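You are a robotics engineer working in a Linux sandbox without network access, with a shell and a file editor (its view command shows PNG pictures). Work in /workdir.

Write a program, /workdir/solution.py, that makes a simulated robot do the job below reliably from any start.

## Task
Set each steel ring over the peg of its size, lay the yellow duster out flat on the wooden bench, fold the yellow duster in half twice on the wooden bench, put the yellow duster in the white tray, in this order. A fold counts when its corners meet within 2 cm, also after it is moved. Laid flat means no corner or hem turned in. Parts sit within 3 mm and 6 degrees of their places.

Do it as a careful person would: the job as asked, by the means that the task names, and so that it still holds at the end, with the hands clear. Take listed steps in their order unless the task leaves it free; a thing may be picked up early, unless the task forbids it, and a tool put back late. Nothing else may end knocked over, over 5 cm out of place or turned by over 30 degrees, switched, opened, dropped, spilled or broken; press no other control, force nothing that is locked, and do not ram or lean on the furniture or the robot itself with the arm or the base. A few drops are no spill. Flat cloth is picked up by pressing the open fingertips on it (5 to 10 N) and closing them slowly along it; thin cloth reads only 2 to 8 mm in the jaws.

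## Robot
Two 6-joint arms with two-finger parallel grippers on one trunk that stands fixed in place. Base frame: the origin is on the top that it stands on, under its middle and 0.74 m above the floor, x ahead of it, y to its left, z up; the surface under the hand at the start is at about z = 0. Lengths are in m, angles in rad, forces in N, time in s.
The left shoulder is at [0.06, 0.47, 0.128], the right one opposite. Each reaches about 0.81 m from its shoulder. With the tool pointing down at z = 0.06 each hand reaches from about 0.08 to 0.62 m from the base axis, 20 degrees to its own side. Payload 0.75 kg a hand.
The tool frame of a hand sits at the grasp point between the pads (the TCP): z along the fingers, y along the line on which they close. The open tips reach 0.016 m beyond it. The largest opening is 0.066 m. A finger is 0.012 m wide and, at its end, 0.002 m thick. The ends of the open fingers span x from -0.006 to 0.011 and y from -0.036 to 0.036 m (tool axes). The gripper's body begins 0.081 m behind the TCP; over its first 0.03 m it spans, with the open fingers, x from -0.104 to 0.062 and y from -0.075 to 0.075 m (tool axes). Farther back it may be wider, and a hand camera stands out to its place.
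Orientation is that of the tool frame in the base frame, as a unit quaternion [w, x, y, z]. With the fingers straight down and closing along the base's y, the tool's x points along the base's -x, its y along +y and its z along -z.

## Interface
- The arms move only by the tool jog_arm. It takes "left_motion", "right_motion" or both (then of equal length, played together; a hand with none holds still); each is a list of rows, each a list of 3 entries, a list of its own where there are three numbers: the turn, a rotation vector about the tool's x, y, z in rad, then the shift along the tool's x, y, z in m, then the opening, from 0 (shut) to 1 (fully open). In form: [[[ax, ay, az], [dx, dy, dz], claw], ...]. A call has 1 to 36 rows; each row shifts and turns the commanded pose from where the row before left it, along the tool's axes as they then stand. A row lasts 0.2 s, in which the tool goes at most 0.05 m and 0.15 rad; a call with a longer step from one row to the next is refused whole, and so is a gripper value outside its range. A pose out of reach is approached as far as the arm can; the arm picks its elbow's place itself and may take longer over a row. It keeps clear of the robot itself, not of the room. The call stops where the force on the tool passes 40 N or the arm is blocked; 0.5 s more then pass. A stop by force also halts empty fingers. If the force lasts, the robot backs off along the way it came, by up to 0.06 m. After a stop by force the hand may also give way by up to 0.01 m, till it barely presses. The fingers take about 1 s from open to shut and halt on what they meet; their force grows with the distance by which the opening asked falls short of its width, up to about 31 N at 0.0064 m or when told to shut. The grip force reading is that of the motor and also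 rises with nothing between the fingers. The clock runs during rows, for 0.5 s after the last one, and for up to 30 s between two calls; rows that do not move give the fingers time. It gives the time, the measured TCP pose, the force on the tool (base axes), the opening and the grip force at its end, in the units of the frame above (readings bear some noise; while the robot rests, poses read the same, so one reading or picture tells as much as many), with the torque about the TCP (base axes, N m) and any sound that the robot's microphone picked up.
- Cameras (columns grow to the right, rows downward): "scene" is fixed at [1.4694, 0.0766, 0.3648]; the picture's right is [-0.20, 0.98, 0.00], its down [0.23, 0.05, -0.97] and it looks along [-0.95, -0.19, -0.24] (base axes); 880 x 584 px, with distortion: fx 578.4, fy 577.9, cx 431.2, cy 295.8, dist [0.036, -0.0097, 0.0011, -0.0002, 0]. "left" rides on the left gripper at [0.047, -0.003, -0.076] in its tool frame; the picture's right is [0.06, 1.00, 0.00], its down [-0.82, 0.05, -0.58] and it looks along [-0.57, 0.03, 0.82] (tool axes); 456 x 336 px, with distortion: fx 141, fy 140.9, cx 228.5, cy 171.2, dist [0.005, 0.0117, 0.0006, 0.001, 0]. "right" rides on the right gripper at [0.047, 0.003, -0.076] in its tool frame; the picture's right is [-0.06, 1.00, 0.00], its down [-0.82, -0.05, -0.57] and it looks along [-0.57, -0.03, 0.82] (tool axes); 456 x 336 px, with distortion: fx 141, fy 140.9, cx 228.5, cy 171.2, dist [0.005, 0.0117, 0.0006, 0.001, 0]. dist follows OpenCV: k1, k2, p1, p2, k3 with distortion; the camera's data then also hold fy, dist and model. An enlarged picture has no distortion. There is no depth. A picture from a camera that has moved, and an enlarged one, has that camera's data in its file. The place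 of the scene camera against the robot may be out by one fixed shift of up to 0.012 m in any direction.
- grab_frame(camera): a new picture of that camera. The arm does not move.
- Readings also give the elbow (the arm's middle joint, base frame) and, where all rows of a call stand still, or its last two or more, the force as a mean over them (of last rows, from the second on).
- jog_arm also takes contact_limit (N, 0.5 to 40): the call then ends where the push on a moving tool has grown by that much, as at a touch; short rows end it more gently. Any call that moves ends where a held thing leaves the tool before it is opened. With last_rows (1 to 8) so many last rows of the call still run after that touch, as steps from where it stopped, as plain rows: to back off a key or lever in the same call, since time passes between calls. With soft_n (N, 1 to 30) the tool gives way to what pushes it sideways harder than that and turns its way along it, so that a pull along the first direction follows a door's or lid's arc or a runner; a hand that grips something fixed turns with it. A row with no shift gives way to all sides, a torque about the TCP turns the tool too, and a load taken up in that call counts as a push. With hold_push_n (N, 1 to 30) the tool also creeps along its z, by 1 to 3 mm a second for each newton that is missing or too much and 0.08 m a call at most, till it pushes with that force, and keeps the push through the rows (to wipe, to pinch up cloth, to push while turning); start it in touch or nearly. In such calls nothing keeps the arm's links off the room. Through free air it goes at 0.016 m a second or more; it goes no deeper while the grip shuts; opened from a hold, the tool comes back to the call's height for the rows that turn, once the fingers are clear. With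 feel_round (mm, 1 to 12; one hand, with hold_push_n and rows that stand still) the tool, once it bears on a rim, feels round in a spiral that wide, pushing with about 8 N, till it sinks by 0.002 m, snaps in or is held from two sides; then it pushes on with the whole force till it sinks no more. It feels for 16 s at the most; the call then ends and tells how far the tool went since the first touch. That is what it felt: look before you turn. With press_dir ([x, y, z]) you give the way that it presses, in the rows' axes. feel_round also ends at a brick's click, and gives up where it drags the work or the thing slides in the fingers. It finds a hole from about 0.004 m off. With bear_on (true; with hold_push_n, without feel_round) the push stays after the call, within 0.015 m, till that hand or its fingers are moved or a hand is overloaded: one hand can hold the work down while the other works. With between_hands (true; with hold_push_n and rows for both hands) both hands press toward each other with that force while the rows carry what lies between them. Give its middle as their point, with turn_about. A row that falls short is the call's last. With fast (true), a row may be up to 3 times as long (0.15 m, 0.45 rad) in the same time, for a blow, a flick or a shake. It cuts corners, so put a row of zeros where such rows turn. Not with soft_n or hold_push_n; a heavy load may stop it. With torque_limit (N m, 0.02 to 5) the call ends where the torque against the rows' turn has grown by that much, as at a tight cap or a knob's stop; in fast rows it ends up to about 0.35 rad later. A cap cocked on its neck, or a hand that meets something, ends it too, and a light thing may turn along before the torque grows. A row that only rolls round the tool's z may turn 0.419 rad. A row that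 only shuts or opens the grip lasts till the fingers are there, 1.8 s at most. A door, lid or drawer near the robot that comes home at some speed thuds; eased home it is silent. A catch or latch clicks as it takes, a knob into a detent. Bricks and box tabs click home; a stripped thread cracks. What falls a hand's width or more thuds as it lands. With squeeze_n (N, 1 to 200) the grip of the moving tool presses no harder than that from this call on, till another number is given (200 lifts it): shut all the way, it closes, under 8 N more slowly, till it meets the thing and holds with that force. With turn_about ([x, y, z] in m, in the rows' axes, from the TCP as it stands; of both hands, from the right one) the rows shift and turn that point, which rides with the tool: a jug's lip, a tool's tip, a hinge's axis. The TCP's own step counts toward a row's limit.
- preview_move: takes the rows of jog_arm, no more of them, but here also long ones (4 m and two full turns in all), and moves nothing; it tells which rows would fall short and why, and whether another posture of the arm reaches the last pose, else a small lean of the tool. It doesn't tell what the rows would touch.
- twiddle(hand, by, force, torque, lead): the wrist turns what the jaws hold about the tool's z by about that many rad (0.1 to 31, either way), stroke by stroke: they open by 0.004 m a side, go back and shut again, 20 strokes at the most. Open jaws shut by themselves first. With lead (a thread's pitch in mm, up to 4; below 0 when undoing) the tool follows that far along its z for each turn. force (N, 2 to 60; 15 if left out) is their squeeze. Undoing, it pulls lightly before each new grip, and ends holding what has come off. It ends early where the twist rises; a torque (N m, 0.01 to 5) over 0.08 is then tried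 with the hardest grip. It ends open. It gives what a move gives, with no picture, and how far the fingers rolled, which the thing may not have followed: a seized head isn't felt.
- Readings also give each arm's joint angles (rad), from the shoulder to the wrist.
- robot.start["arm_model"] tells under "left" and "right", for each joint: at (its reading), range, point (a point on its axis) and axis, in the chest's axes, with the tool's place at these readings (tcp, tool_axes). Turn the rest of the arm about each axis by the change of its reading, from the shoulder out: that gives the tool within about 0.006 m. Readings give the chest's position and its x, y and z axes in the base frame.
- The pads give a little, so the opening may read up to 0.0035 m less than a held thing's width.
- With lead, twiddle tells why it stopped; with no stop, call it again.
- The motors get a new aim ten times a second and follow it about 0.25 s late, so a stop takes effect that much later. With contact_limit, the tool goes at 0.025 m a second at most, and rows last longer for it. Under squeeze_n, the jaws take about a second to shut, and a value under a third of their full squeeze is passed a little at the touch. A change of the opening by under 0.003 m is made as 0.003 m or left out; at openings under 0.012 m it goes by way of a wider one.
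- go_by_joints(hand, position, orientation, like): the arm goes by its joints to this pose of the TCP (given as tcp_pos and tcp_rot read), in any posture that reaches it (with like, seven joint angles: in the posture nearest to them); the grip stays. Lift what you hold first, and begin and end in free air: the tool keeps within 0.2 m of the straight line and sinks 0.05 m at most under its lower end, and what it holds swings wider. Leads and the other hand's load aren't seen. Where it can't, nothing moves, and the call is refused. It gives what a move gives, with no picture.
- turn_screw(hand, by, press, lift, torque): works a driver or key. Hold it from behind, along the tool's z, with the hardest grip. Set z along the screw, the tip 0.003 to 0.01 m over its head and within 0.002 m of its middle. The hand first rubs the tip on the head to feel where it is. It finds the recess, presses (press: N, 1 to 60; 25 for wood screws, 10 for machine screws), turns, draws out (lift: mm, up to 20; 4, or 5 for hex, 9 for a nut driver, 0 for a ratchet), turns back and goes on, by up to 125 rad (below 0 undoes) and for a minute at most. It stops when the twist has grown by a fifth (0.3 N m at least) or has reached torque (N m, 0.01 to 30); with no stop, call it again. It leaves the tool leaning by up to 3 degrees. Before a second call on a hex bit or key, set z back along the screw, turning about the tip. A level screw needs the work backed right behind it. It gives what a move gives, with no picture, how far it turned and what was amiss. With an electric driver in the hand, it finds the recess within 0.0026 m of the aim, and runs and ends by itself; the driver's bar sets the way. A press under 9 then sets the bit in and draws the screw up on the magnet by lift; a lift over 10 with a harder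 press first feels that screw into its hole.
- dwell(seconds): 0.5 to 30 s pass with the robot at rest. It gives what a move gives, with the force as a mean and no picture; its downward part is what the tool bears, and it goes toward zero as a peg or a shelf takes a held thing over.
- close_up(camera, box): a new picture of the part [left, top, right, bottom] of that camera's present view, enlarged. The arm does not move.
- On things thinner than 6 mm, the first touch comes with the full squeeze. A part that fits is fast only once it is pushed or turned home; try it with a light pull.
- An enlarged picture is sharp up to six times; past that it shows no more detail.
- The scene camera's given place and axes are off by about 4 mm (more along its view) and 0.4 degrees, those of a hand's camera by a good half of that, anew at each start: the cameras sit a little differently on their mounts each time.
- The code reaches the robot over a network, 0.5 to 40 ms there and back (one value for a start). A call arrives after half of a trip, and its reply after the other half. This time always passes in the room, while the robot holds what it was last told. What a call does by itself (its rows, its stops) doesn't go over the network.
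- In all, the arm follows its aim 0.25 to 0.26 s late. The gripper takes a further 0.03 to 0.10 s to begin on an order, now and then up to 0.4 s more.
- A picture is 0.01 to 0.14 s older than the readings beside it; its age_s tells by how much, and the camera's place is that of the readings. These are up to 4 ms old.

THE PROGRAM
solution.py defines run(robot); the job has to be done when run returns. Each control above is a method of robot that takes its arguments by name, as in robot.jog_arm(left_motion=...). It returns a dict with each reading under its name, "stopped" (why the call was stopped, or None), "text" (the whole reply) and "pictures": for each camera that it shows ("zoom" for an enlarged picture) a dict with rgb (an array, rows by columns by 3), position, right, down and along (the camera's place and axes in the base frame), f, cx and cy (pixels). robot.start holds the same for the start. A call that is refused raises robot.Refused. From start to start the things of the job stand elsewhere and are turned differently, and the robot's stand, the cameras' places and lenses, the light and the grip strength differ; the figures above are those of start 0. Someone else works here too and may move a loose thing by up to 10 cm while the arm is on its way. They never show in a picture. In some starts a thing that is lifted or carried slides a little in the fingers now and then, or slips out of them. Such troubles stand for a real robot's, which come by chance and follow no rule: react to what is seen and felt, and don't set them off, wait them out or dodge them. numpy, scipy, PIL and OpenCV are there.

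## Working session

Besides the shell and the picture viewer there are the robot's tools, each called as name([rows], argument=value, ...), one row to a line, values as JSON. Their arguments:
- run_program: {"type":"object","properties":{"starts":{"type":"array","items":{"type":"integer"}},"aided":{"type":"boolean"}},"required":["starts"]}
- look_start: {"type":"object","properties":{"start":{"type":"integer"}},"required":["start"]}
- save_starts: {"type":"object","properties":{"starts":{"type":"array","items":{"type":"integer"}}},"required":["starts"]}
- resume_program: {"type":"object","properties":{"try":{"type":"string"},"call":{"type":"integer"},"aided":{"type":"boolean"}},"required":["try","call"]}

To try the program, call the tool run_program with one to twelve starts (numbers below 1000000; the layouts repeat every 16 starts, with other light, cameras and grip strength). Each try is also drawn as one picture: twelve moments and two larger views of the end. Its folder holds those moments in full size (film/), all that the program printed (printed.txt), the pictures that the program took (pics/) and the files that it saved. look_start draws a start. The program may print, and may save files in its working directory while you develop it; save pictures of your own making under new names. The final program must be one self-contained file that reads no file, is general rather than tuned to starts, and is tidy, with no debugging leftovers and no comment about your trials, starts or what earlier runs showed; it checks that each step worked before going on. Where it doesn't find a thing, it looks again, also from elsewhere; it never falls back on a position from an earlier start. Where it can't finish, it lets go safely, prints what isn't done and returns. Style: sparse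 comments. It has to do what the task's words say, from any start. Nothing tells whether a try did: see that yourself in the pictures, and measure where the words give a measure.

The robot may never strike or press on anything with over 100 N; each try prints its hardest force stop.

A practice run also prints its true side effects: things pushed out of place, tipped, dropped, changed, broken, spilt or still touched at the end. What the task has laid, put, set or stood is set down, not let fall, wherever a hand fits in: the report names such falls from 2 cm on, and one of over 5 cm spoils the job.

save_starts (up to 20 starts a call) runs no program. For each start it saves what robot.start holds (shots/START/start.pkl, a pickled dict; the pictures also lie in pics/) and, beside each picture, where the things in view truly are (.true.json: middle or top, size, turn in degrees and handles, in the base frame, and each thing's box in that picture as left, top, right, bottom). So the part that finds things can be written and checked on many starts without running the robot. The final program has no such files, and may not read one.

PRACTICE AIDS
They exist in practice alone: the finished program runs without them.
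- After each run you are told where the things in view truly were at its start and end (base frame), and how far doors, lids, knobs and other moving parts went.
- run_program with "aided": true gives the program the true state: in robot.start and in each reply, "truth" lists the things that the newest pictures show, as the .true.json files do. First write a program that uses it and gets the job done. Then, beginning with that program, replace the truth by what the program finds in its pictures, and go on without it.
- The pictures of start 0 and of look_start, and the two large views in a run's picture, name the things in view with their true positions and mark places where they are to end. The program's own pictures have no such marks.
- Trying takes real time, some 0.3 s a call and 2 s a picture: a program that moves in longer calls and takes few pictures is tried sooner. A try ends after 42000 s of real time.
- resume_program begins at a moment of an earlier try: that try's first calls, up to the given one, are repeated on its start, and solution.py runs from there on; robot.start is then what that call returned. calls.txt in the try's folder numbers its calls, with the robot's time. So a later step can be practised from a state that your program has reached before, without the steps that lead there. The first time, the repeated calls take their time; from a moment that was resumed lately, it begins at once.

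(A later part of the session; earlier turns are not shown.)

View /tmp/m0.png

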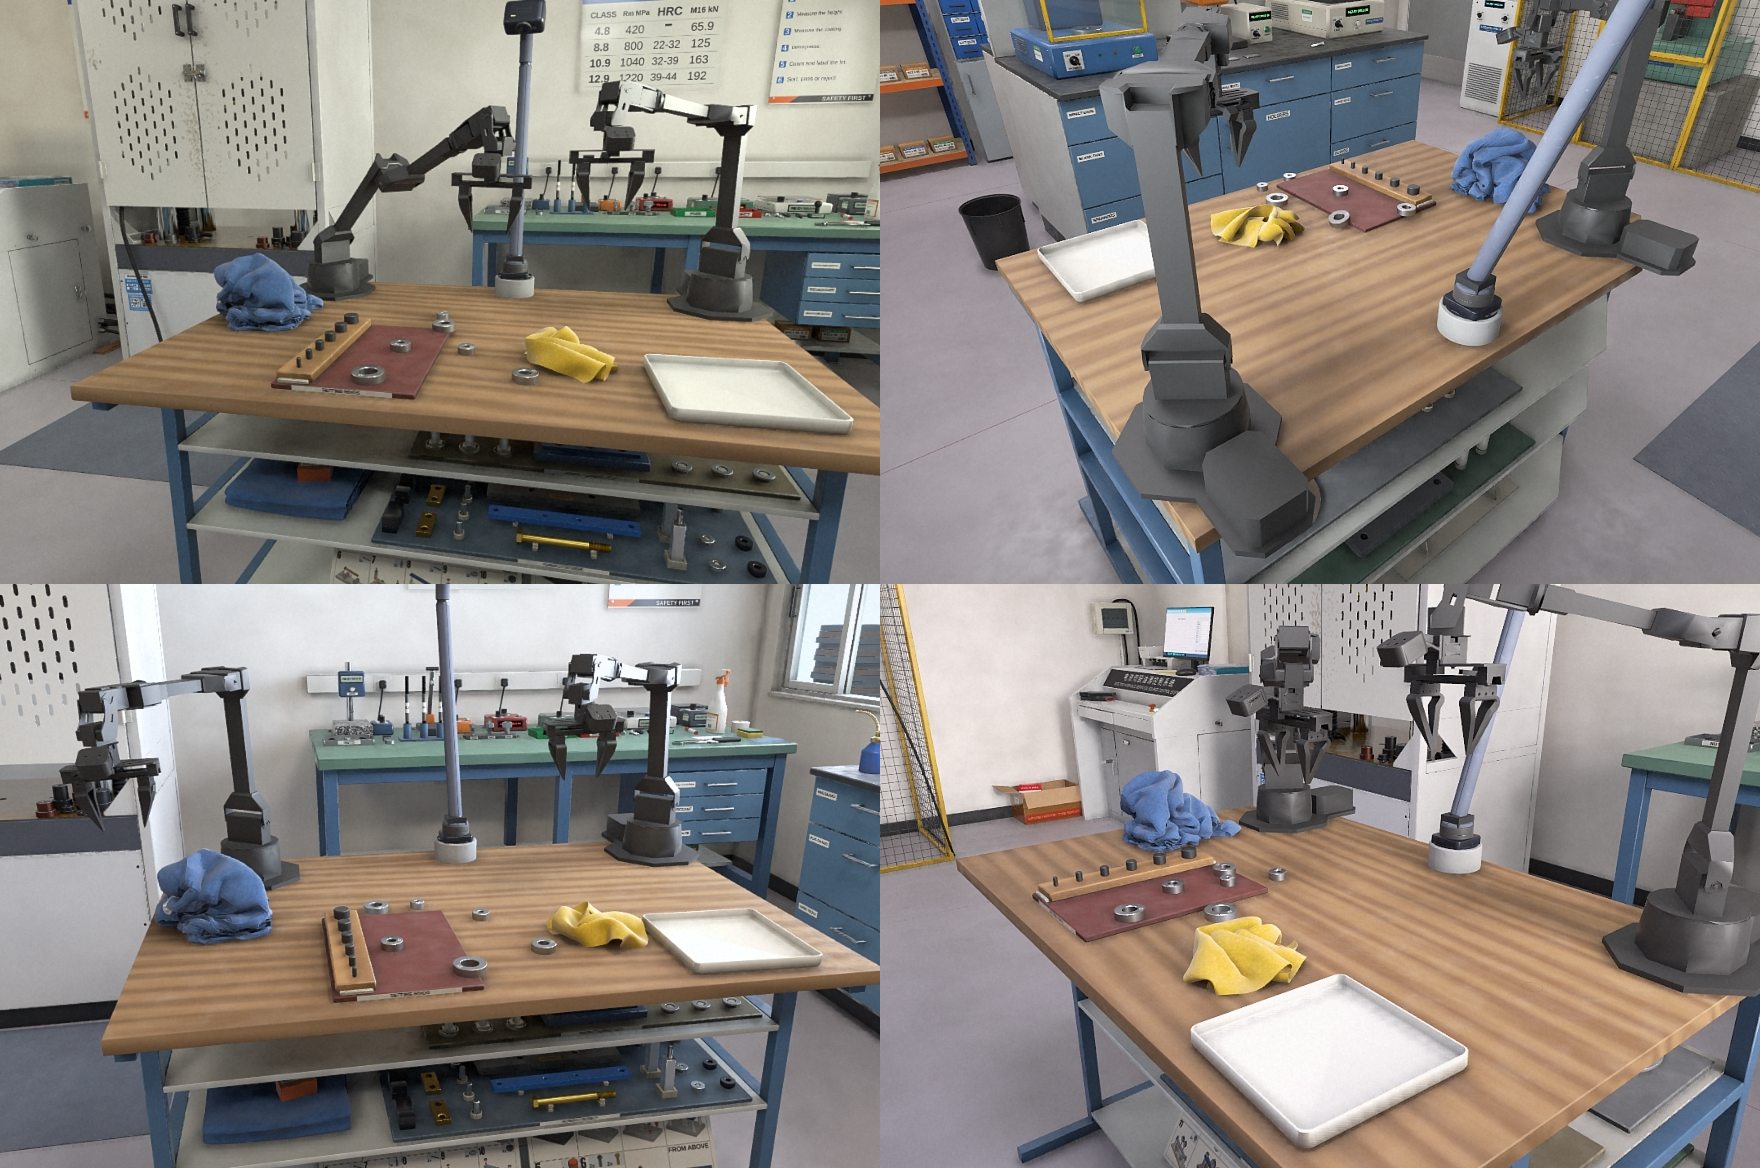

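View /tmp/m1.png

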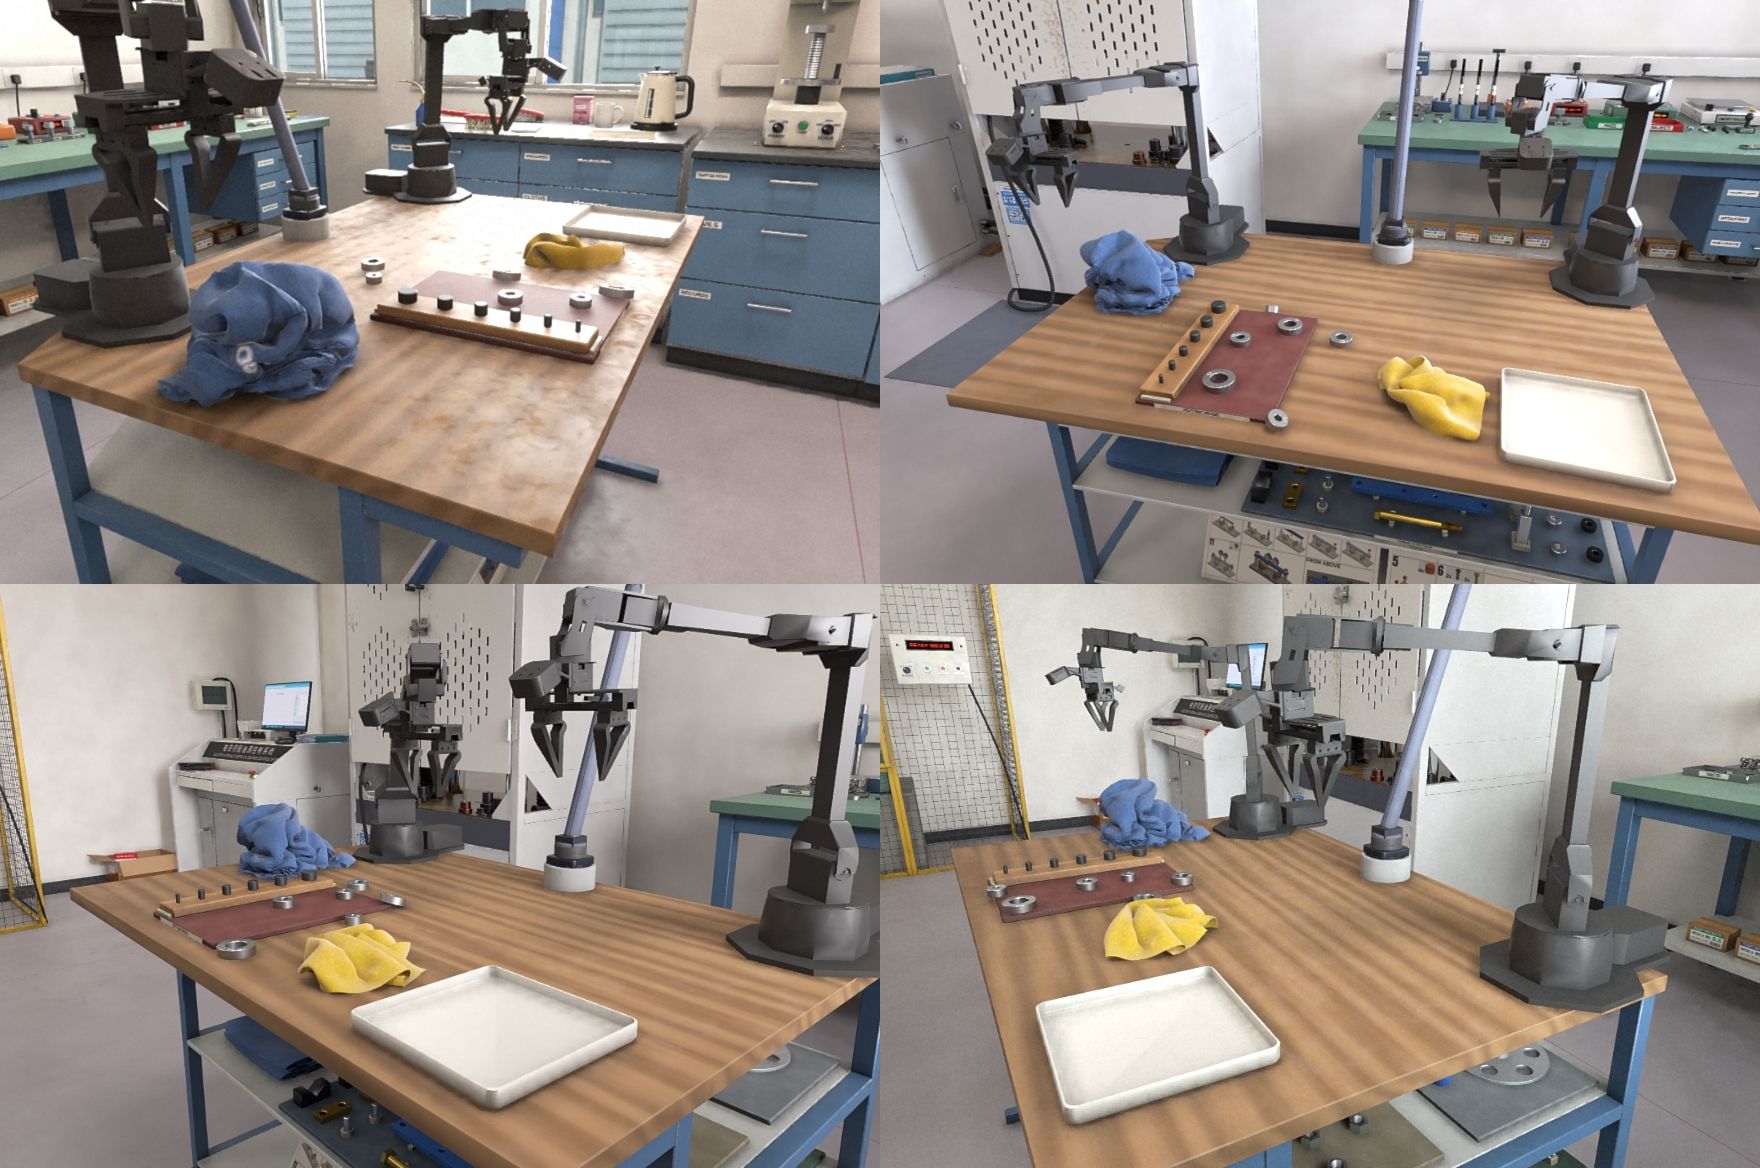

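View /tmp/m2.png

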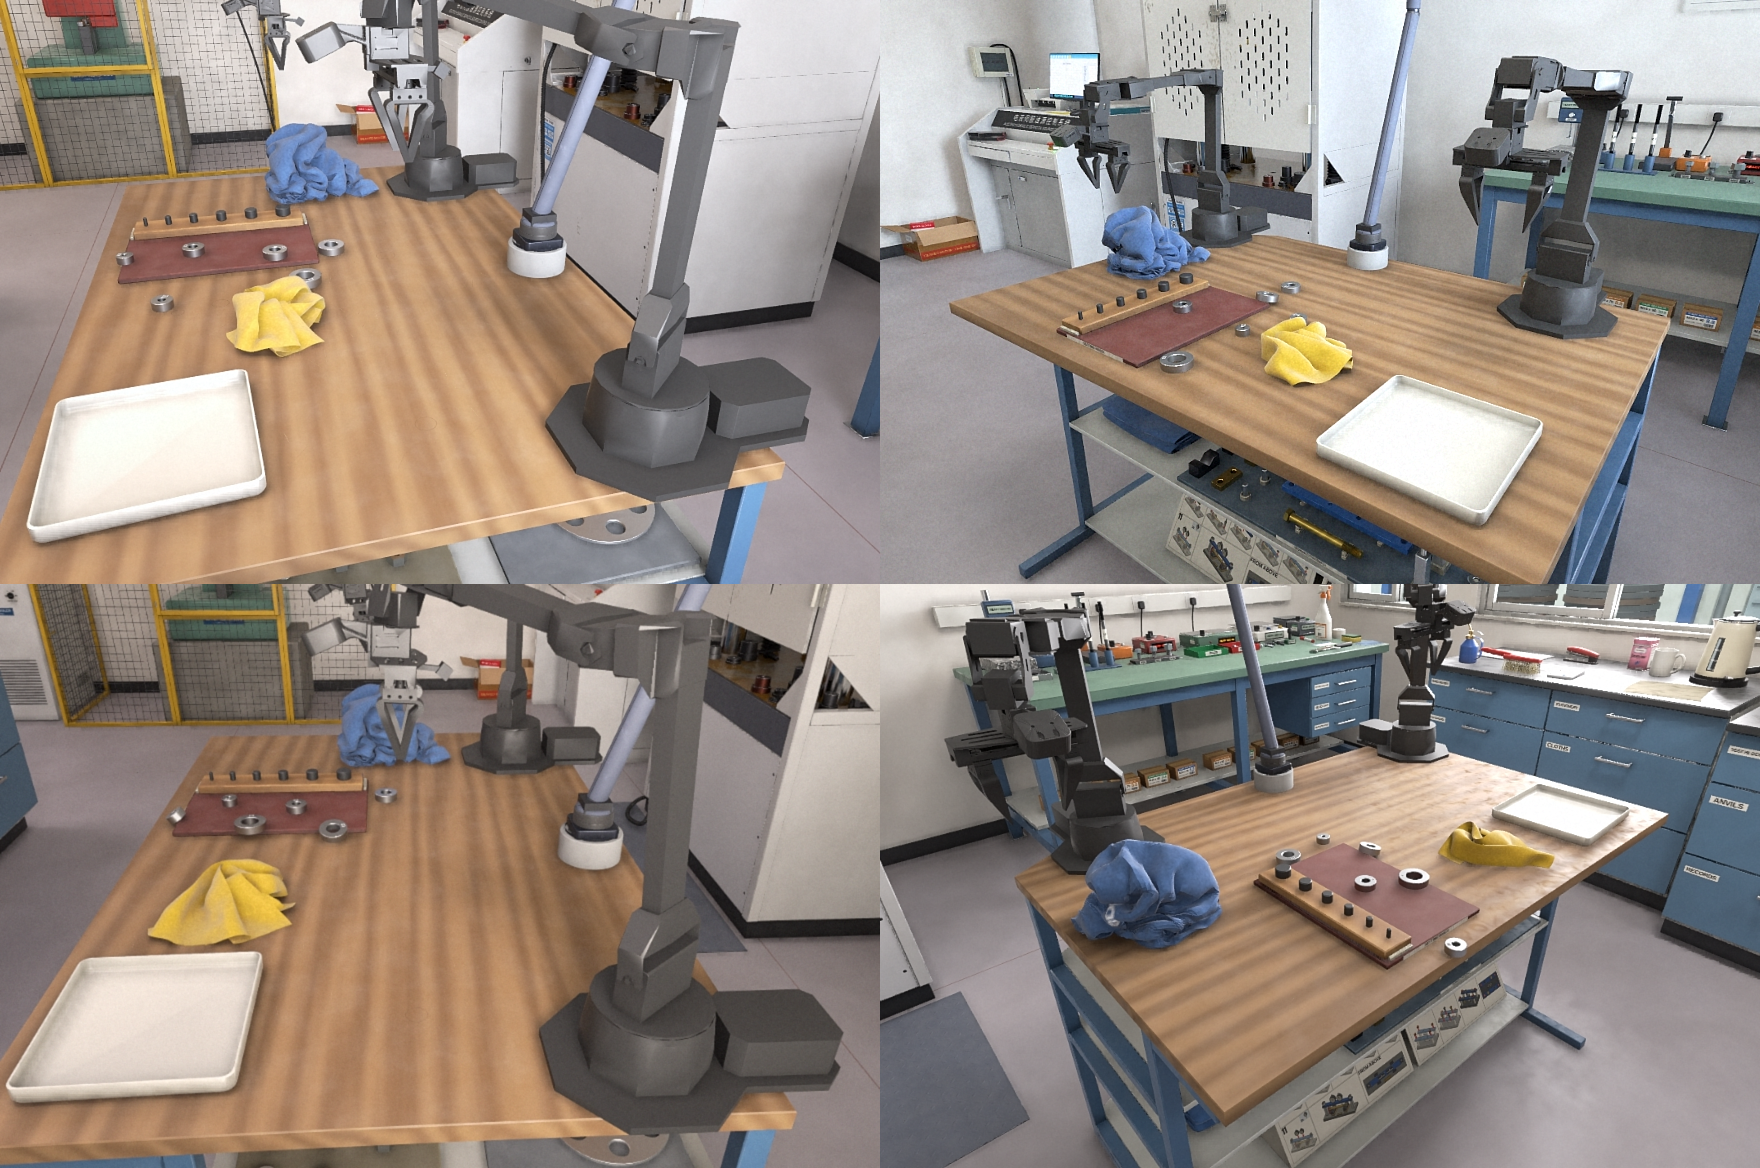

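View /tmp/m3.png

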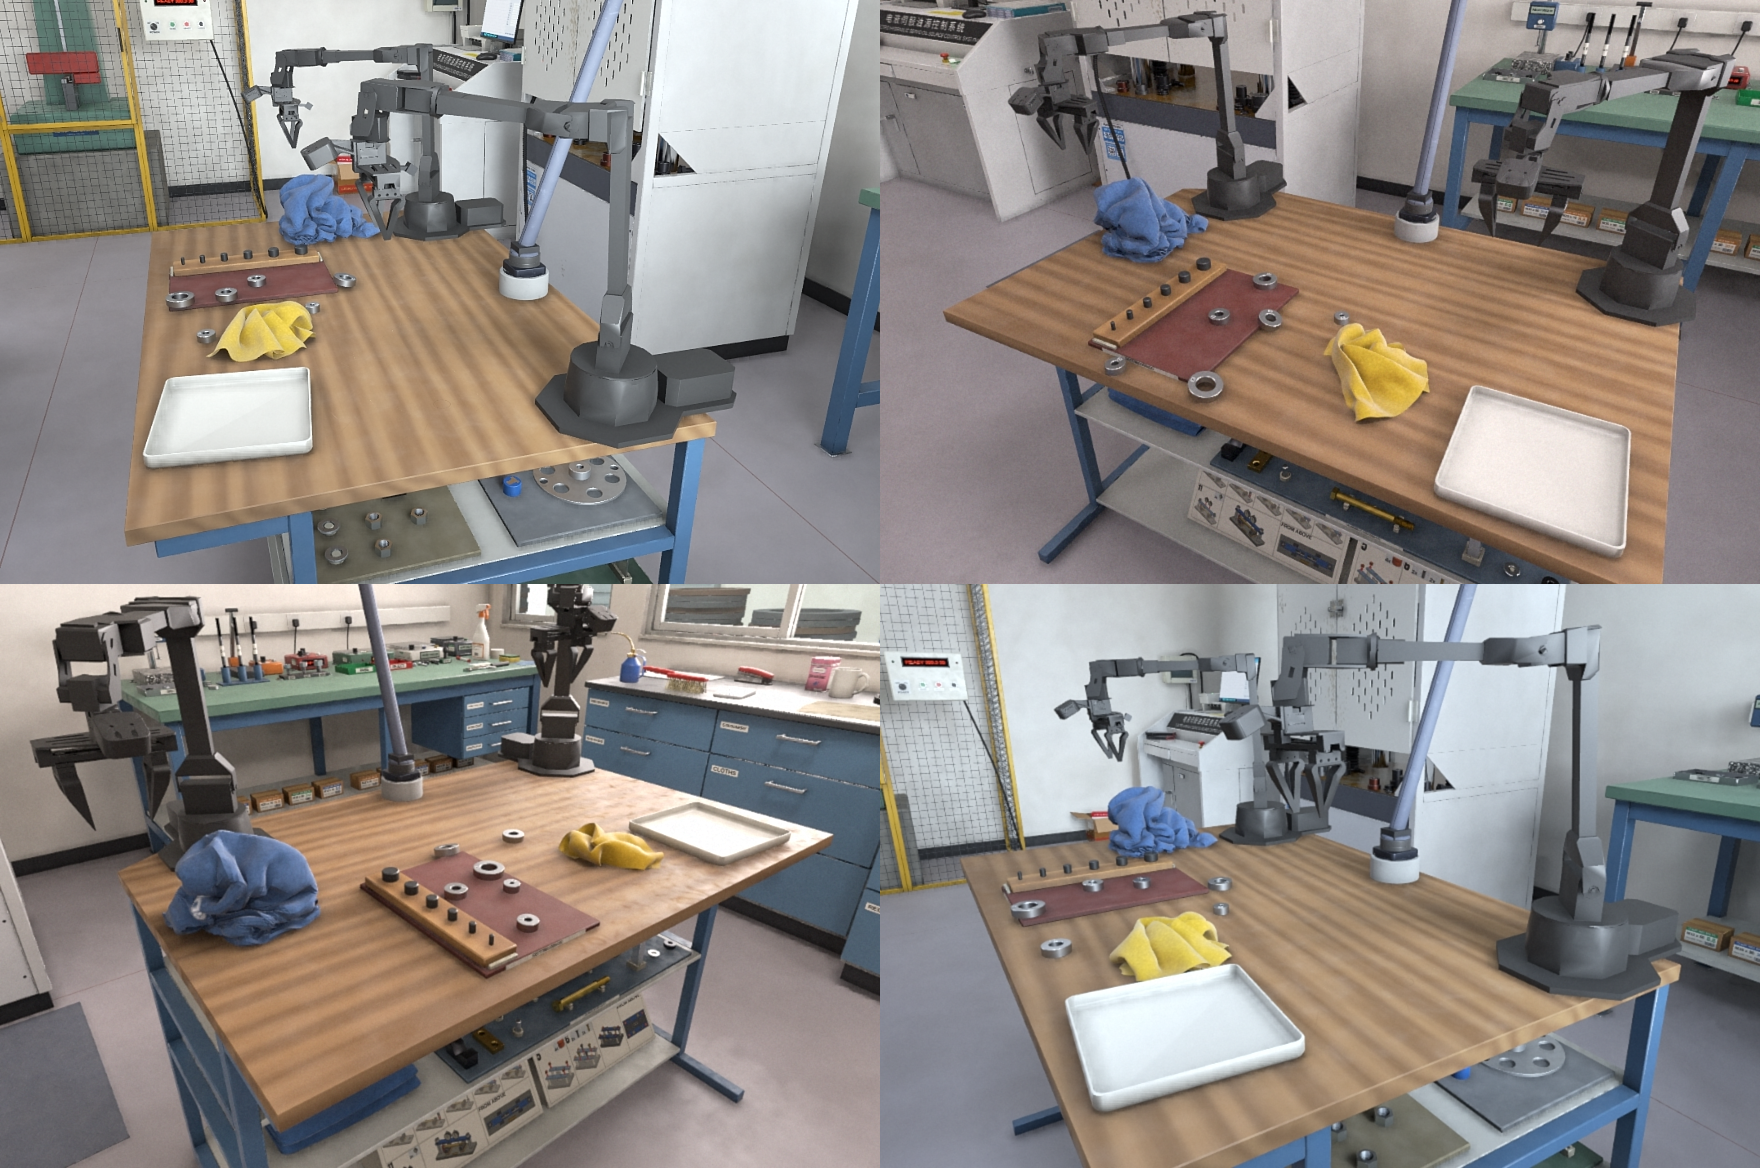

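```bash
cd /workdir; cat > solution.py <<'EOF'
import numpy as np, os, time, sys
from scipy.spatial.transform import Rotation as Rot
def R_of(q): return Rot.from_quat([q[1],q[2],q[3],q[0]]).as_matrix()
def run(robot):
    print(os.getcwd(), os.listdir('.'), sys.version, os.path.exists('/workdir/shots'))
    print([m for m in dir(robot) if not m.startswith('_')])
    s=robot.start
    print(s.keys()); print(s.get('truth'))
    t=time.time()
    r=robot.jog_arm(right_motion=[[[0,0,0],[-0.03,0,0],1]]*3)
    print('dt',time.time()-t); print(r['text']); print(r.keys(), r['pictures'].keys())
    for i in range(3):
        t=time.time()
        r=robot.jog_arm(right_motion=[[[0,0,0],[0,0,0],1]]*1)
        print('dt',time.time()-t, r['time'], r['right_tcp_pos'], r['right_tcp_rot'])
    t=time.time()
    r=robot.jog_arm(right_motion=[[[0,0,0],[0,-0.03,0],1]]*8)
    print('dt',time.time()-t, r['time'], r['right_tcp_pos'], r['right_tcp_rot'])
    r=robot.jog_arm(right_motion=[[[0,0,0],[0,0,0.02],1]]*5)
    print('dt',time.time()-t, r['time'], r['right_tcp_pos'], r['right_tcp_rot'])
    t=time.time()
    r=robot.grab_frame(camera='right')
    print('dt',time.time()-t); print(r['text'], r.keys())
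    t=time.time()
    r=robot.close_up(camera='right',box=[152,100,304,212])
    print('dt',time.time()-t); print(r['text'], r.keys(), {k:(v if k!='rgb' else v.shape) for k,v in r['pictures']['zoom'].items()})
    r=robot.close_up(camera='right',box=[190,130,266,186])
    print({k:(v if k!='rgb' else v.shape) for k,v in r['pictures']['zoom'].items()})
    r=robot.close_up(camera='right',box=[0,0,456,336])
    print({k:(v if k!='rgb' else v.shape) for k,v in r['pictures']['zoom'].items()})
    r=robot.close_up(camera='scene',box=[260,300,410,400])
    print({k:(v if k!='rgb' else v.shape) for k,v in r['pictures']['zoom'].items()})
    r=robot.close_up(camera='scene',box=[500,300,650,400])
    print({k:(v if k!='rgb' else v.shape) for k,v in r['pictures']['zoom'].items()})
    print(r.get('truth'))
    r=robot.preview_move(right_motion=[[[0,0,0],[-0.3,0,0],1]])
    print(r)
    r=robot.dwell(seconds=0.5)
    print(r)
EOF
```

```text
(no output)
```

run_program(starts=[0], aided=true)

```text
start 0: the program ran to its end; ended at 8 s after 14 calls; force stops 0; side effects: none; picture: runs/002_start0/film.png
truly, at the start (base frame, m): eight millimetre setting ring middle [0.262, -0.141, 0.007], turned -117.0 degrees; twelve millimetre setting ring middle [0.474, -0.058, 0.007], turned 151.0 degrees; sixteen millimetre setting ring middle [0.505, -0.175, 0.017], turned 74.0 degrees; twenty millimetre setting ring middle [0.585, 0.052, 0.007], turned -152.0 degrees; twenty-four millimetre setting ring middle [0.37, -0.119, 0.017], turned 113.0 degrees; thirty millimetre setting ring middle [0.652, -0.19, 0.017], turned 75.0 degrees; yellow duster middle [0.49, 0.114, 0.019], its own corners [[0.46, 0.045, 0.001], [0.412, 0.153, 0.001], [0.454, 0.189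, 0.001], [0.581, 0.144, 0.001]], 23% lying open; wooden bench top [0.335, -0.05, 0.0], turned 90.0 degrees; white tray top [0.584, 0.359, 0.003], turned 91.0 degrees; red kit board middle [0.53, -0.22, 0.008], turned 90.0 degrees; ring stand middle [0.53, -0.3, 0.027], turned 90.0 degrees; plated test bolt middle [0.48, -0.05, -0.152], turned 90.0 degrees; plated test bolt middle [0.48, 0.015, -0.152], turned 90.0 degrees; plated test bolt middle [0.48, -0.115, -0.152], turned 90.0 degrees; duster tray middle [0.584, 0.359, 0.011], turned 91.0 degrees
truly, at the end (base frame, m): eight millimetre setting ring middle [0.262, -0.141, 0.007], turned -117.0 degrees; twelve millimetre setting ring middle [0.474, -0.058, 0.007], turned 151.0 degrees; sixteen millimetre setting ring middle [0.505, -0.175, 0.017], turned 74.0 degrees; twenty millimetre setting ring middle [0.585, 0.052, 0.007], turned -152.0 degrees; twenty-four millimetre setting ring middle [0.37, -0.119, 0.017], turned 113.0 degrees; thirty millimetre setting ring middle [0.652, -0.19, 0.017], turned 75.0 degrees; yellow duster middle [0.49, 0.114, 0.019], its own corners [[0.46, 0.045, 0.001], [0.412, 0.153, 0.001], [0.454, 0.189, 0.001], [0.581, 0.144, 0.001]], 23% lying open; wooden bench top [0.335, -0.05, 0.0], turned 90.0 degrees; white tray top [0.584, 0.359, 0.003], turned 91.0 degrees; ring stand middle [0.53, -0.3, 0.027], turned 90.0 degrees; red kit board middle [0.53, -0.22, 0.008], turned 90.0 degrees; blue t-shirt middle [0.338, -0.522, 0.044], its own corners (two of the hem, then the upper outer ends) [[0.33, -0.428, 0.003], [0.356, -0.532, 0.002], [0.209, -0.441, 0.012], [0.397, -0.453, 0.001]], the middle of its top edge [0.306, -0.632, 0.005], 12% lying open; plated test bolt middle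 [0.48, -0.115, -0.152], turned 90.0 degrees; plated test bolt middle [0.48, -0.05, -0.152], turned 90.0 degrees; duster tray middle [0.584, 0.359, 0.011], turned 91.0 degrees; plated test bolt middle [0.48, 0.015, -0.152], turned 90.0 degrees
tre setting ring', 'centre': [0.474, -0.058, 0.007], 'size': [0.03, 0.03, 0.014], 'yaw': 151.0, 'tilt': 0, 'foot_top_z': [0.0, 0.014]}, {'name': 'sixteen millimetre setting ring', 'centre': [0.505, -0.175, 0.017], 'size': [0.035, 0.035, 0.014], 'yaw': 74.0, 'tilt': 0, 'foot_top_z': [0.01, 0.024]}, {'name': 'twenty millimetre setting ring', 'centre': [0.585, 0.052, 0.007], 'size': [0.04, 0.04, 0.014], 'yaw': -152.0, 'tilt': 0, 'foot_top_z': [0.0, 0.014]}, {'name': 'twenty-four millimetre setting ring', 'centre': [0.37, -0.119, 0.017], 'size': [0.046, 0.046, 0.014], 'yaw': 113.0, 'tilt': 0, 'foot_top_z': [0.01, 0.024]}, {'name': 'thirty millimetre setting ring', 'centre': [0.652, -0.19, 0.017], 'size': [0.052, 0.052, 0.014], 'yaw': 75.0, 'tilt': 0, 'foot_top_z': [0.01, 0.024]}, {'name': 'yellow duster', 'centre': [0.49, 0.114, 0.019], 'corners': [[0.406, 0.065, 0.002], [0.495, 0.048, 0.043], [0.581, 0.144, 0.001], [0.454, 0.189, 0.001]], 'top_z': 0.054, 'own_corners': [[0.46, 0.045, 0.001], [0.412, 0.153, 0.001], [0.454, 0.189, 0.001], [0.581, 0.144, 0.001]], 'lies_open': 0.23}, {'name': 'wooden bench', 'top': [0.335, -0.05, 0.0], 'size': [1.18, 0.79], 'yaw': 90.0}, {'name': 'white tray', 'top': [0.584, 0.359, 0.003], 'size': [0.21, 0.21], 'yaw': 91.0}, {'name': 'ring stand', 'centre': [0.53, -0.3, 0.027], 'size': [0.06, 0.31, 0.033], 'yaw': 90.0, 'tilt': 0, 'foot_top_z': [0.01, 0.043]}, {'name': 'red kit board', 'centre': [0.53, -0.22, 0.008], 'size': [0.23, 0.33, 0.016], 'yaw': 90.0, 'tilt': 0, 'foot_top_z': [0.0, 0.016]}, {'name':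 'blue t-shirt', 'centre': [0.338, -0.522, 0.044], 'corners': [[0.19, -0.457, 0.007], [0.237, -0.606, 0.002], [0.413, -0.585, 0.061], [0.409, -0.432, 0.003]], 'top_z': 0.144, 'own_corners': [[0.33, -0.428, 0.003], [0.356, -0.532, 0.002], [0.209, -0.441, 0.012], [0.397, -0.453, 0.001]], 'lies_open': 0.12, 'neck': [0.306, -0.632, 0.005]}, {'name': 'plated test bolt', 'centre': [0.48, -0.115, -0.152], 'size': [0.024, 0.028, 0.075], 'yaw': 90.0, 'tilt': 0, 'foot_top_z': [-0.19, -0.115]}, {'name': 'plated test bolt', 'centre': [0.48, -0.05, -0.152], 'size': [0.024, 0.028, 0.075], 'yaw': 90.0, 'tilt': 0, 'foot_top_z': [-0.19, -0.115]}, {'name': 'duster tray', 'centre': [0.584, 0.359, 0.011], 'size': [0.22, 0.22, 0.022], 'yaw': 91.0, 'tilt': 0, 'foot_top_z': [0.0, 0.022]}, {'name': 'plated test bolt', 'centre': [0.48, 0.015, -0.152], 'size': [0.024, 0.028, 0.075], 'yaw': 90.0, 'tilt': 0, 'foot_top_z': [-0.19, -0.115]}], 'pictures': {}}
```

```bash
cd /workdir; ls -R runs | head -80; cut -c1-900 runs/002_start0/printed.txt; cat runs/002_start0/calls.txt | cut -c1-300
```

```text
runs:
002_start0

runs/002_start0:
calls.txt
film
film.png
pics
printed.txt
solution.py

runs/002_start0/film:
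00_0s.png
01_0s.png
02_0s.png
03_5s.png
04_5s.png
05_5s.png
06_5s.png
07_5s.png
08_5s.png
09_8s.png
10_8s.png
11_8s.png

runs/002_start0/pics:
000_left.json
000_left.png
000_right.json
000_right.png
000_scene.json
000_scene.png
008_right.json
008_right.png
009_zoom.json
009_zoom.png
010_zoom.json
010_zoom.png
011_zoom.json
011_zoom.png
012_zoom.json
012_zoom.png
013_zoom.json
013_zoom.png
/workdir/runs/002_start0 ['.link', 'solution.py', 'printed.txt', 'pics'] 3.13.15 (main, Aug  5 2026, 12:25:43) [GCC 15.3.0] True
['Refused', 'start']
dict_keys(['stopped', 'text', 'time', 'left_tcp_pos', 'left_tcp_rot', 'left_force', 'left_moment', 'left_width', 'left_finger_force', 'left_joint angles', 'left_elbow', 'right_tcp_pos', 'right_tcp_rot', 'right_force', 'right_moment', 'right_width', 'right_finger_force', 'right_joint angles', 'right_elbow', 'chest position', 'chest axes', 'truth', 'pictures', 'arm_model'])
[{'name': 'eight millimetre setting ring', 'centre': [0.262, -0.141, 0.007], 'size': [0.026, 0.026, 0.014], 'yaw': -117.0, 'tilt': 0, 'foot_top_z': [0.0, 0.014]}, {'name': 'twelve millimetre setting ring', 'centre': [0.474, -0.058, 0.007], 'size': [0.03, 0.03, 0.014], 'yaw': 151.0, 'tilt': 0, 'foot_top_z': [0.0, 0.014]}, {'name': 'sixteen millimetre setting ring', 'centre': [0.505, -0.175, 0.017], 'size': [0.035, 0.035, 0.014], 'yaw': 74.0, 'tilt': 0, 'foot_top_z': [0.01, 0.024]}, {'name': 'twenty millimetre setting ring', 'centre': [0.585, 0.052, 0.007], 'size': [0.04, 0.04, 0.014], 'yaw': -152.0, 'tilt': 0, 'foot_top_z': [0.0, 0.014]}, {'name': 'twenty-four millimetre setting ring', 'centre': [0.37, -0.119, 0.017], 'size': [0.046, 0.046, 0.014], 'yaw': 113.0, 'tilt': 0, 'foot_top_z': [0.01, 0.024]}, {'name': 'thirty millimetre setting ring', 'centre': [0.652, -0.19, 0.017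], 'size': [0.
dt 2.6365723609924316
time: 0.8
left_tcp_pos: [0.2986, 0.1906, 0.2631]
left_tcp_rot: [-0.007, 0.001, 1.0, 0.008]
left_force: [0.3, 1.1, -0.1]
left_moment: [-0.07, -0.07, 0.04]
left_width: 0.0659
left_finger_force: 0.1
left_joint angles: [0.864, 0.049, 0.0, 1.396, 0.0, 1.719, 0.86]
left_elbow: [0.108, 0.4141, 0.4249]
right_tcp_pos: [0.3505, -0.0329, 0.2233]
right_tcp_rot: [-0.006, -0.004, 1.0, -0.009]
right_force: [-3.4, -4.0, -0.3]
right_moment: [0.03, -0.02, -0.09]
right_width: 0.0659
right_finger_force: 0.0
right_joint angles: [0.984, 0.845, 0.0, 0.239, 0.002, 2.08, 0.974]
right_elbow: [0.206, -0.25, 0.2829]
right hand out of reach, approached as far as the arm can: row 1 (row 1: the arm is stretched; short by 0.026 m and 0.0 rad)
right joints allow a turn about the tool's z of: [2.094, -4.014]
chest position: [-0.0001, 0.0001, 0.128]
chest axes: [[1.0, 0.0, 0.0], [0.0, 1.0, 0.0], [0.0, 0.0, 1.0]]
dict_keys(['stopped', 'text', 'time', 'left_tcp_pos', 'left_tcp_rot', 'left_force', 'left_moment', 'left_width', 'left_finger_force', 'left_joint angles', 'left_elbow', 'right_tcp_pos', 'right_tcp_rot', 'right_force', 'right_moment', 'right_width', 'right_finger_force', 'right_joint angles', 'right_elbow', 'right hand out of reach, approached as far as the arm can', "right joints allow a turn about the tool's z of", 'chest position', 'chest axes', 'truth', 'pictures']) dict_keys([])
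dt 2.768467426300049 1.5 [0.3506, -0.0329, 0.2235] [-0.006, -0.004, 1.0, -0.009]
dt 3.2552456855773926 2.2 [0.3507, -0.0329, 0.2235] [-0.006, -0.004, 1.0, -0.009]
dt 2.134579658508301 2.9 [0.3508, -0.0329, 0.2235] [-0.006, -0.004, 1.0, -0.008]
dt 8.020321130752563 5.2 [0.3545, -0.2725, 0.2236] [-0.01, -0.004, 1.0, -0.007]
dt 14.17111611366272 6.7 [0.3534, -0.2736, 0.1309] [-0.003, -0.005, 1.0, -0.002]
dt 1.270608901977539
taken dict_keys(['stopped', 'text', 'taken', 'truth', 'pictures'])
dt 0.7120354175567627
2.98 times; it has an f, cx and cy of its own dict_keys(['stopped', 'text', '2.98 times; it has an f, cx and cy of its own', 'truth', 'pictures']) {'position': array([ 0.3071, -0.2699,  0.2062]), 'right': array([ 0.0496,  0.9988, -0.0039]), 'down': array([ 0.8193, -0.0385,  0.5721]), 'along': array([ 0.5711, -0.0315, -0.8202]), 'f': 420.6, 'cx': 229.7, 'cy': 212.2, 'age_s': 0.016, 'rgb': (334, 456, 3)}
{'position': array([ 0.3071, -0.2699,  0.2061]), 'right': array([ 0.0496,  0.9988, -0.0037]), 'down': array([ 0.8193, -0.0385,  0.5722]), 'along': array([ 0.5713, -0.0314, -0.8201]), 'f': 840.1, 'cx': 231.0, 'cy': 245.7, 'age_s': 0.036, 'rgb': (334, 456, 3)}
{'position': array([ 0.3071, -0.2699,  0.206 ]), 'right': array([ 0.0496,  0.9988, -0.0036]), 'down': array([ 0.8191, -0.0386,  0.5723]), 'along': array([ 0.5714, -0.0313, -0.82  ]), 'f': 143.9, 'cx': 229.0, 'cy': 170.1, 'age_s': 0.033, 'rgb': (334, 456, 3)}
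{'position': array([1.4694, 0.0766, 0.3648]), 'right': array([-0.1985,  0.9801,  0.    ]), 'down': array([ 0.2318,  0.0469, -0.9716]), 'along': array([-0.9523, -0.1928, -0.2365]), 'f': 3358.7, 'cx': 996.8, 'cy': -24.3, 'age_s': 0.018, 'rgb': (580, 880, 3)}
{'position': array([1.4694, 0.0766, 0.3648]), 'right': array([-0.1985,  0.9801,  0.    ]), 'down': array([ 0.2318,  0.0469, -0.9716]), 'along': array([-0.9523, -0.1928, -0.2365]), 'f': 3356.0, 'cx': -391.1, 'cy': -23.7, 'age_s': 0.048, 'rgb': (580, 880, 3)}
[{'name': 'eight millimetre setting ring', 'centre': [0.262, -0.141, 0.007], 'size': [0.026, 0.026, 0.014], 'yaw': -117.0, 'tilt': 0, 'foot_top_z': [0.0, 0.014]}, {'name': 'twelve millimetre setting ring', 'centre': [0.474, -0.058, 0.007], 'size': [0.03, 0.03, 0.014], 'yaw': 151.0, 'tilt': 0, 'foot_top_z': [0.0, 0.014]}, {'name': 'sixteen millimetre setting ring', 'centre': [0.505, -0.175, 0.017], 'size': [0.035, 0.035, 0.014], 'yaw': 74.0, 'tilt': 0, 'foot_top_z': [0.01, 0.024]}, {'name': 'twenty millimetre setting ring', 'centre': [0.585, 0.052, 0.007], 'size': [0.04, 0.04, 0.014], 'yaw': -152.0, 'tilt': 0, 'foot_top_z': [0.0, 0.014]}, {'name': 'twenty-four millimetre setting ring', 'centre': [0.37, -0.119, 0.017], 'size': [0.046, 0.046, 0.014], 'yaw': 113.0, 'tilt': 0, 'foot_top_z': [0.01, 0.024]}, {'name': 'thirty millimetre setting ring', 'centre': [0.652, -0.19, 0.017], 'size': [0.
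{'stopped': None, 'text': 'right hand would fall short: row 1 (row 1: the arm is stretched; short by 0.059 m and 0.0 rad; no clear posture reaches the last pose from here; it does with the tool turned by [0.0, -0.524, 0.0] rad about the base axes)', 'right hand would fall short': 'row 1 (row 1: the arm is stretched; short by 0.059 m and 0.0 rad; no clear posture reaches the last pose from here; it does with the tool turned by [0.0, -0.524, 0.0] rad about the base axes)', 'truth': [{'name': 'eight millimetre setting ring', 'centre': [0.262, -0.141, 0.007], 'size': [0.026, 0.026, 0.014], 'yaw': -117.0, 'tilt': 0, 'foot_top_z': [0.0, 0.014]}, {'name': 'twelve millimetre setting ring', 'centre': [0.474, -0.058, 0.007], 'size': [0.03, 0.03, 0.014], 'yaw': 151.0, 'tilt': 0, 'foot_top_z': [0.0, 0.014]}, {'name': 'sixteen millimetre setting ring', 'centre': [0.505, -0.175, 0.017], 'size': [0.035
{'stopped': None, 'text': 'time: 7.9\nleft_tcp_pos: [0.2986, 0.1906, 0.2632]\nleft_tcp_rot: [-0.007, 0.001, 1.0, 0.008]\nleft_force: [-0.4, 0.1, -0.5]\nleft_mean force: [-0.25, 0.33, -0.37]\nleft_moment: [-0.03, -0.06, -0.02]\nleft_width: 0.0659\nleft_finger_force: 0.1\nleft_joint angles: [0.864, 0.049, 0.0, 1.395, 0.0, 1.719, 0.86]\nleft_elbow: [0.108, 0.4141, 0.4249]\nright_tcp_pos: [0.3533, -0.2737, 0.1296]\nright_tcp_rot: [-0.002, -0.005, 1.0, -0.002]\nright_force: [0.3, 0.4, 3.2]\nright_mean force: [0.63, 1.21, 2.81]\nright_moment: [-0.1, 0.05, -0.06]\nright_width: 0.0659\nright_finger_force: 0.0\nright_joint angles: [0.59, 0.035, 0.0, 1.862, 0.0, 1.25, 0.578]\nright_elbow: [0.1179, -0.4309, 0.4261]\nchest position: [-0.0001, 0.0001, 0.128]\nchest axes: [[1.0, 0.0, 0.0], [0.0, 1.0, 0.0], [0.0, 0.0, 1.0]]', 'time': 7.9, 'left_tcp_pos': [0.2986, 0.1906, 0.2632], 'left_tcp_rot': [-0.00
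1 0.8 s jog_arm
2 1.5 s jog_arm
3 2.2 s jog_arm
4 2.9 s jog_arm
5 5.2 s jog_arm
6 6.7 s jog_arm
7 6.7 s grab_frame
8 6.8 s close_up
9 6.8 s close_up
10 6.8 s close_up
11 6.8 s close_up
12 6.9 s close_up
13 6.9 s preview_move
14 7.9 s dwell
```

```bash
cd /workdir; cat > tools_m.py <<'EOF'
import sys
from PIL import Image, ImageDraw
def montage(files, out, cols=2, scale=1.0, label=True):
    ims=[Image.open(f).convert('RGB') for f in files]
    w=int(max(i.width for i in ims)*scale); h=int(max(i.height for i in ims)*scale)
    rows=(len(ims)+cols-1)//cols
    m=Image.new('RGB',(w*cols,h*rows))
    for k,i in enumerate(ims):
        i=i.resize((int(i.width*scale),int(i.height*scale)),Image.LANCZOS)
        if label: ImageDraw.Draw(i).text((3,3),files[k].split('/')[-1],fill=(0,255,0))
        m.paste(i,((k%cols)*w,(k//cols)*h))
    m.save(out)
if __name__=='__main__':
    montage(sys.argv[4:],sys.argv[1],int(sys.argv[2]),float(sys.argv[3]))
EOF
python3 tools_m.py /tmp/a.png 2 1.5 runs/002_start0/pics/{008_right,009_zoom,010_zoom,011_zoom}.png;python3 tools_m.py /tmp/b.png 2 1 runs/002_start0/pics/{012_zoom,013_zoom}.png
```

```text
(no output)
```

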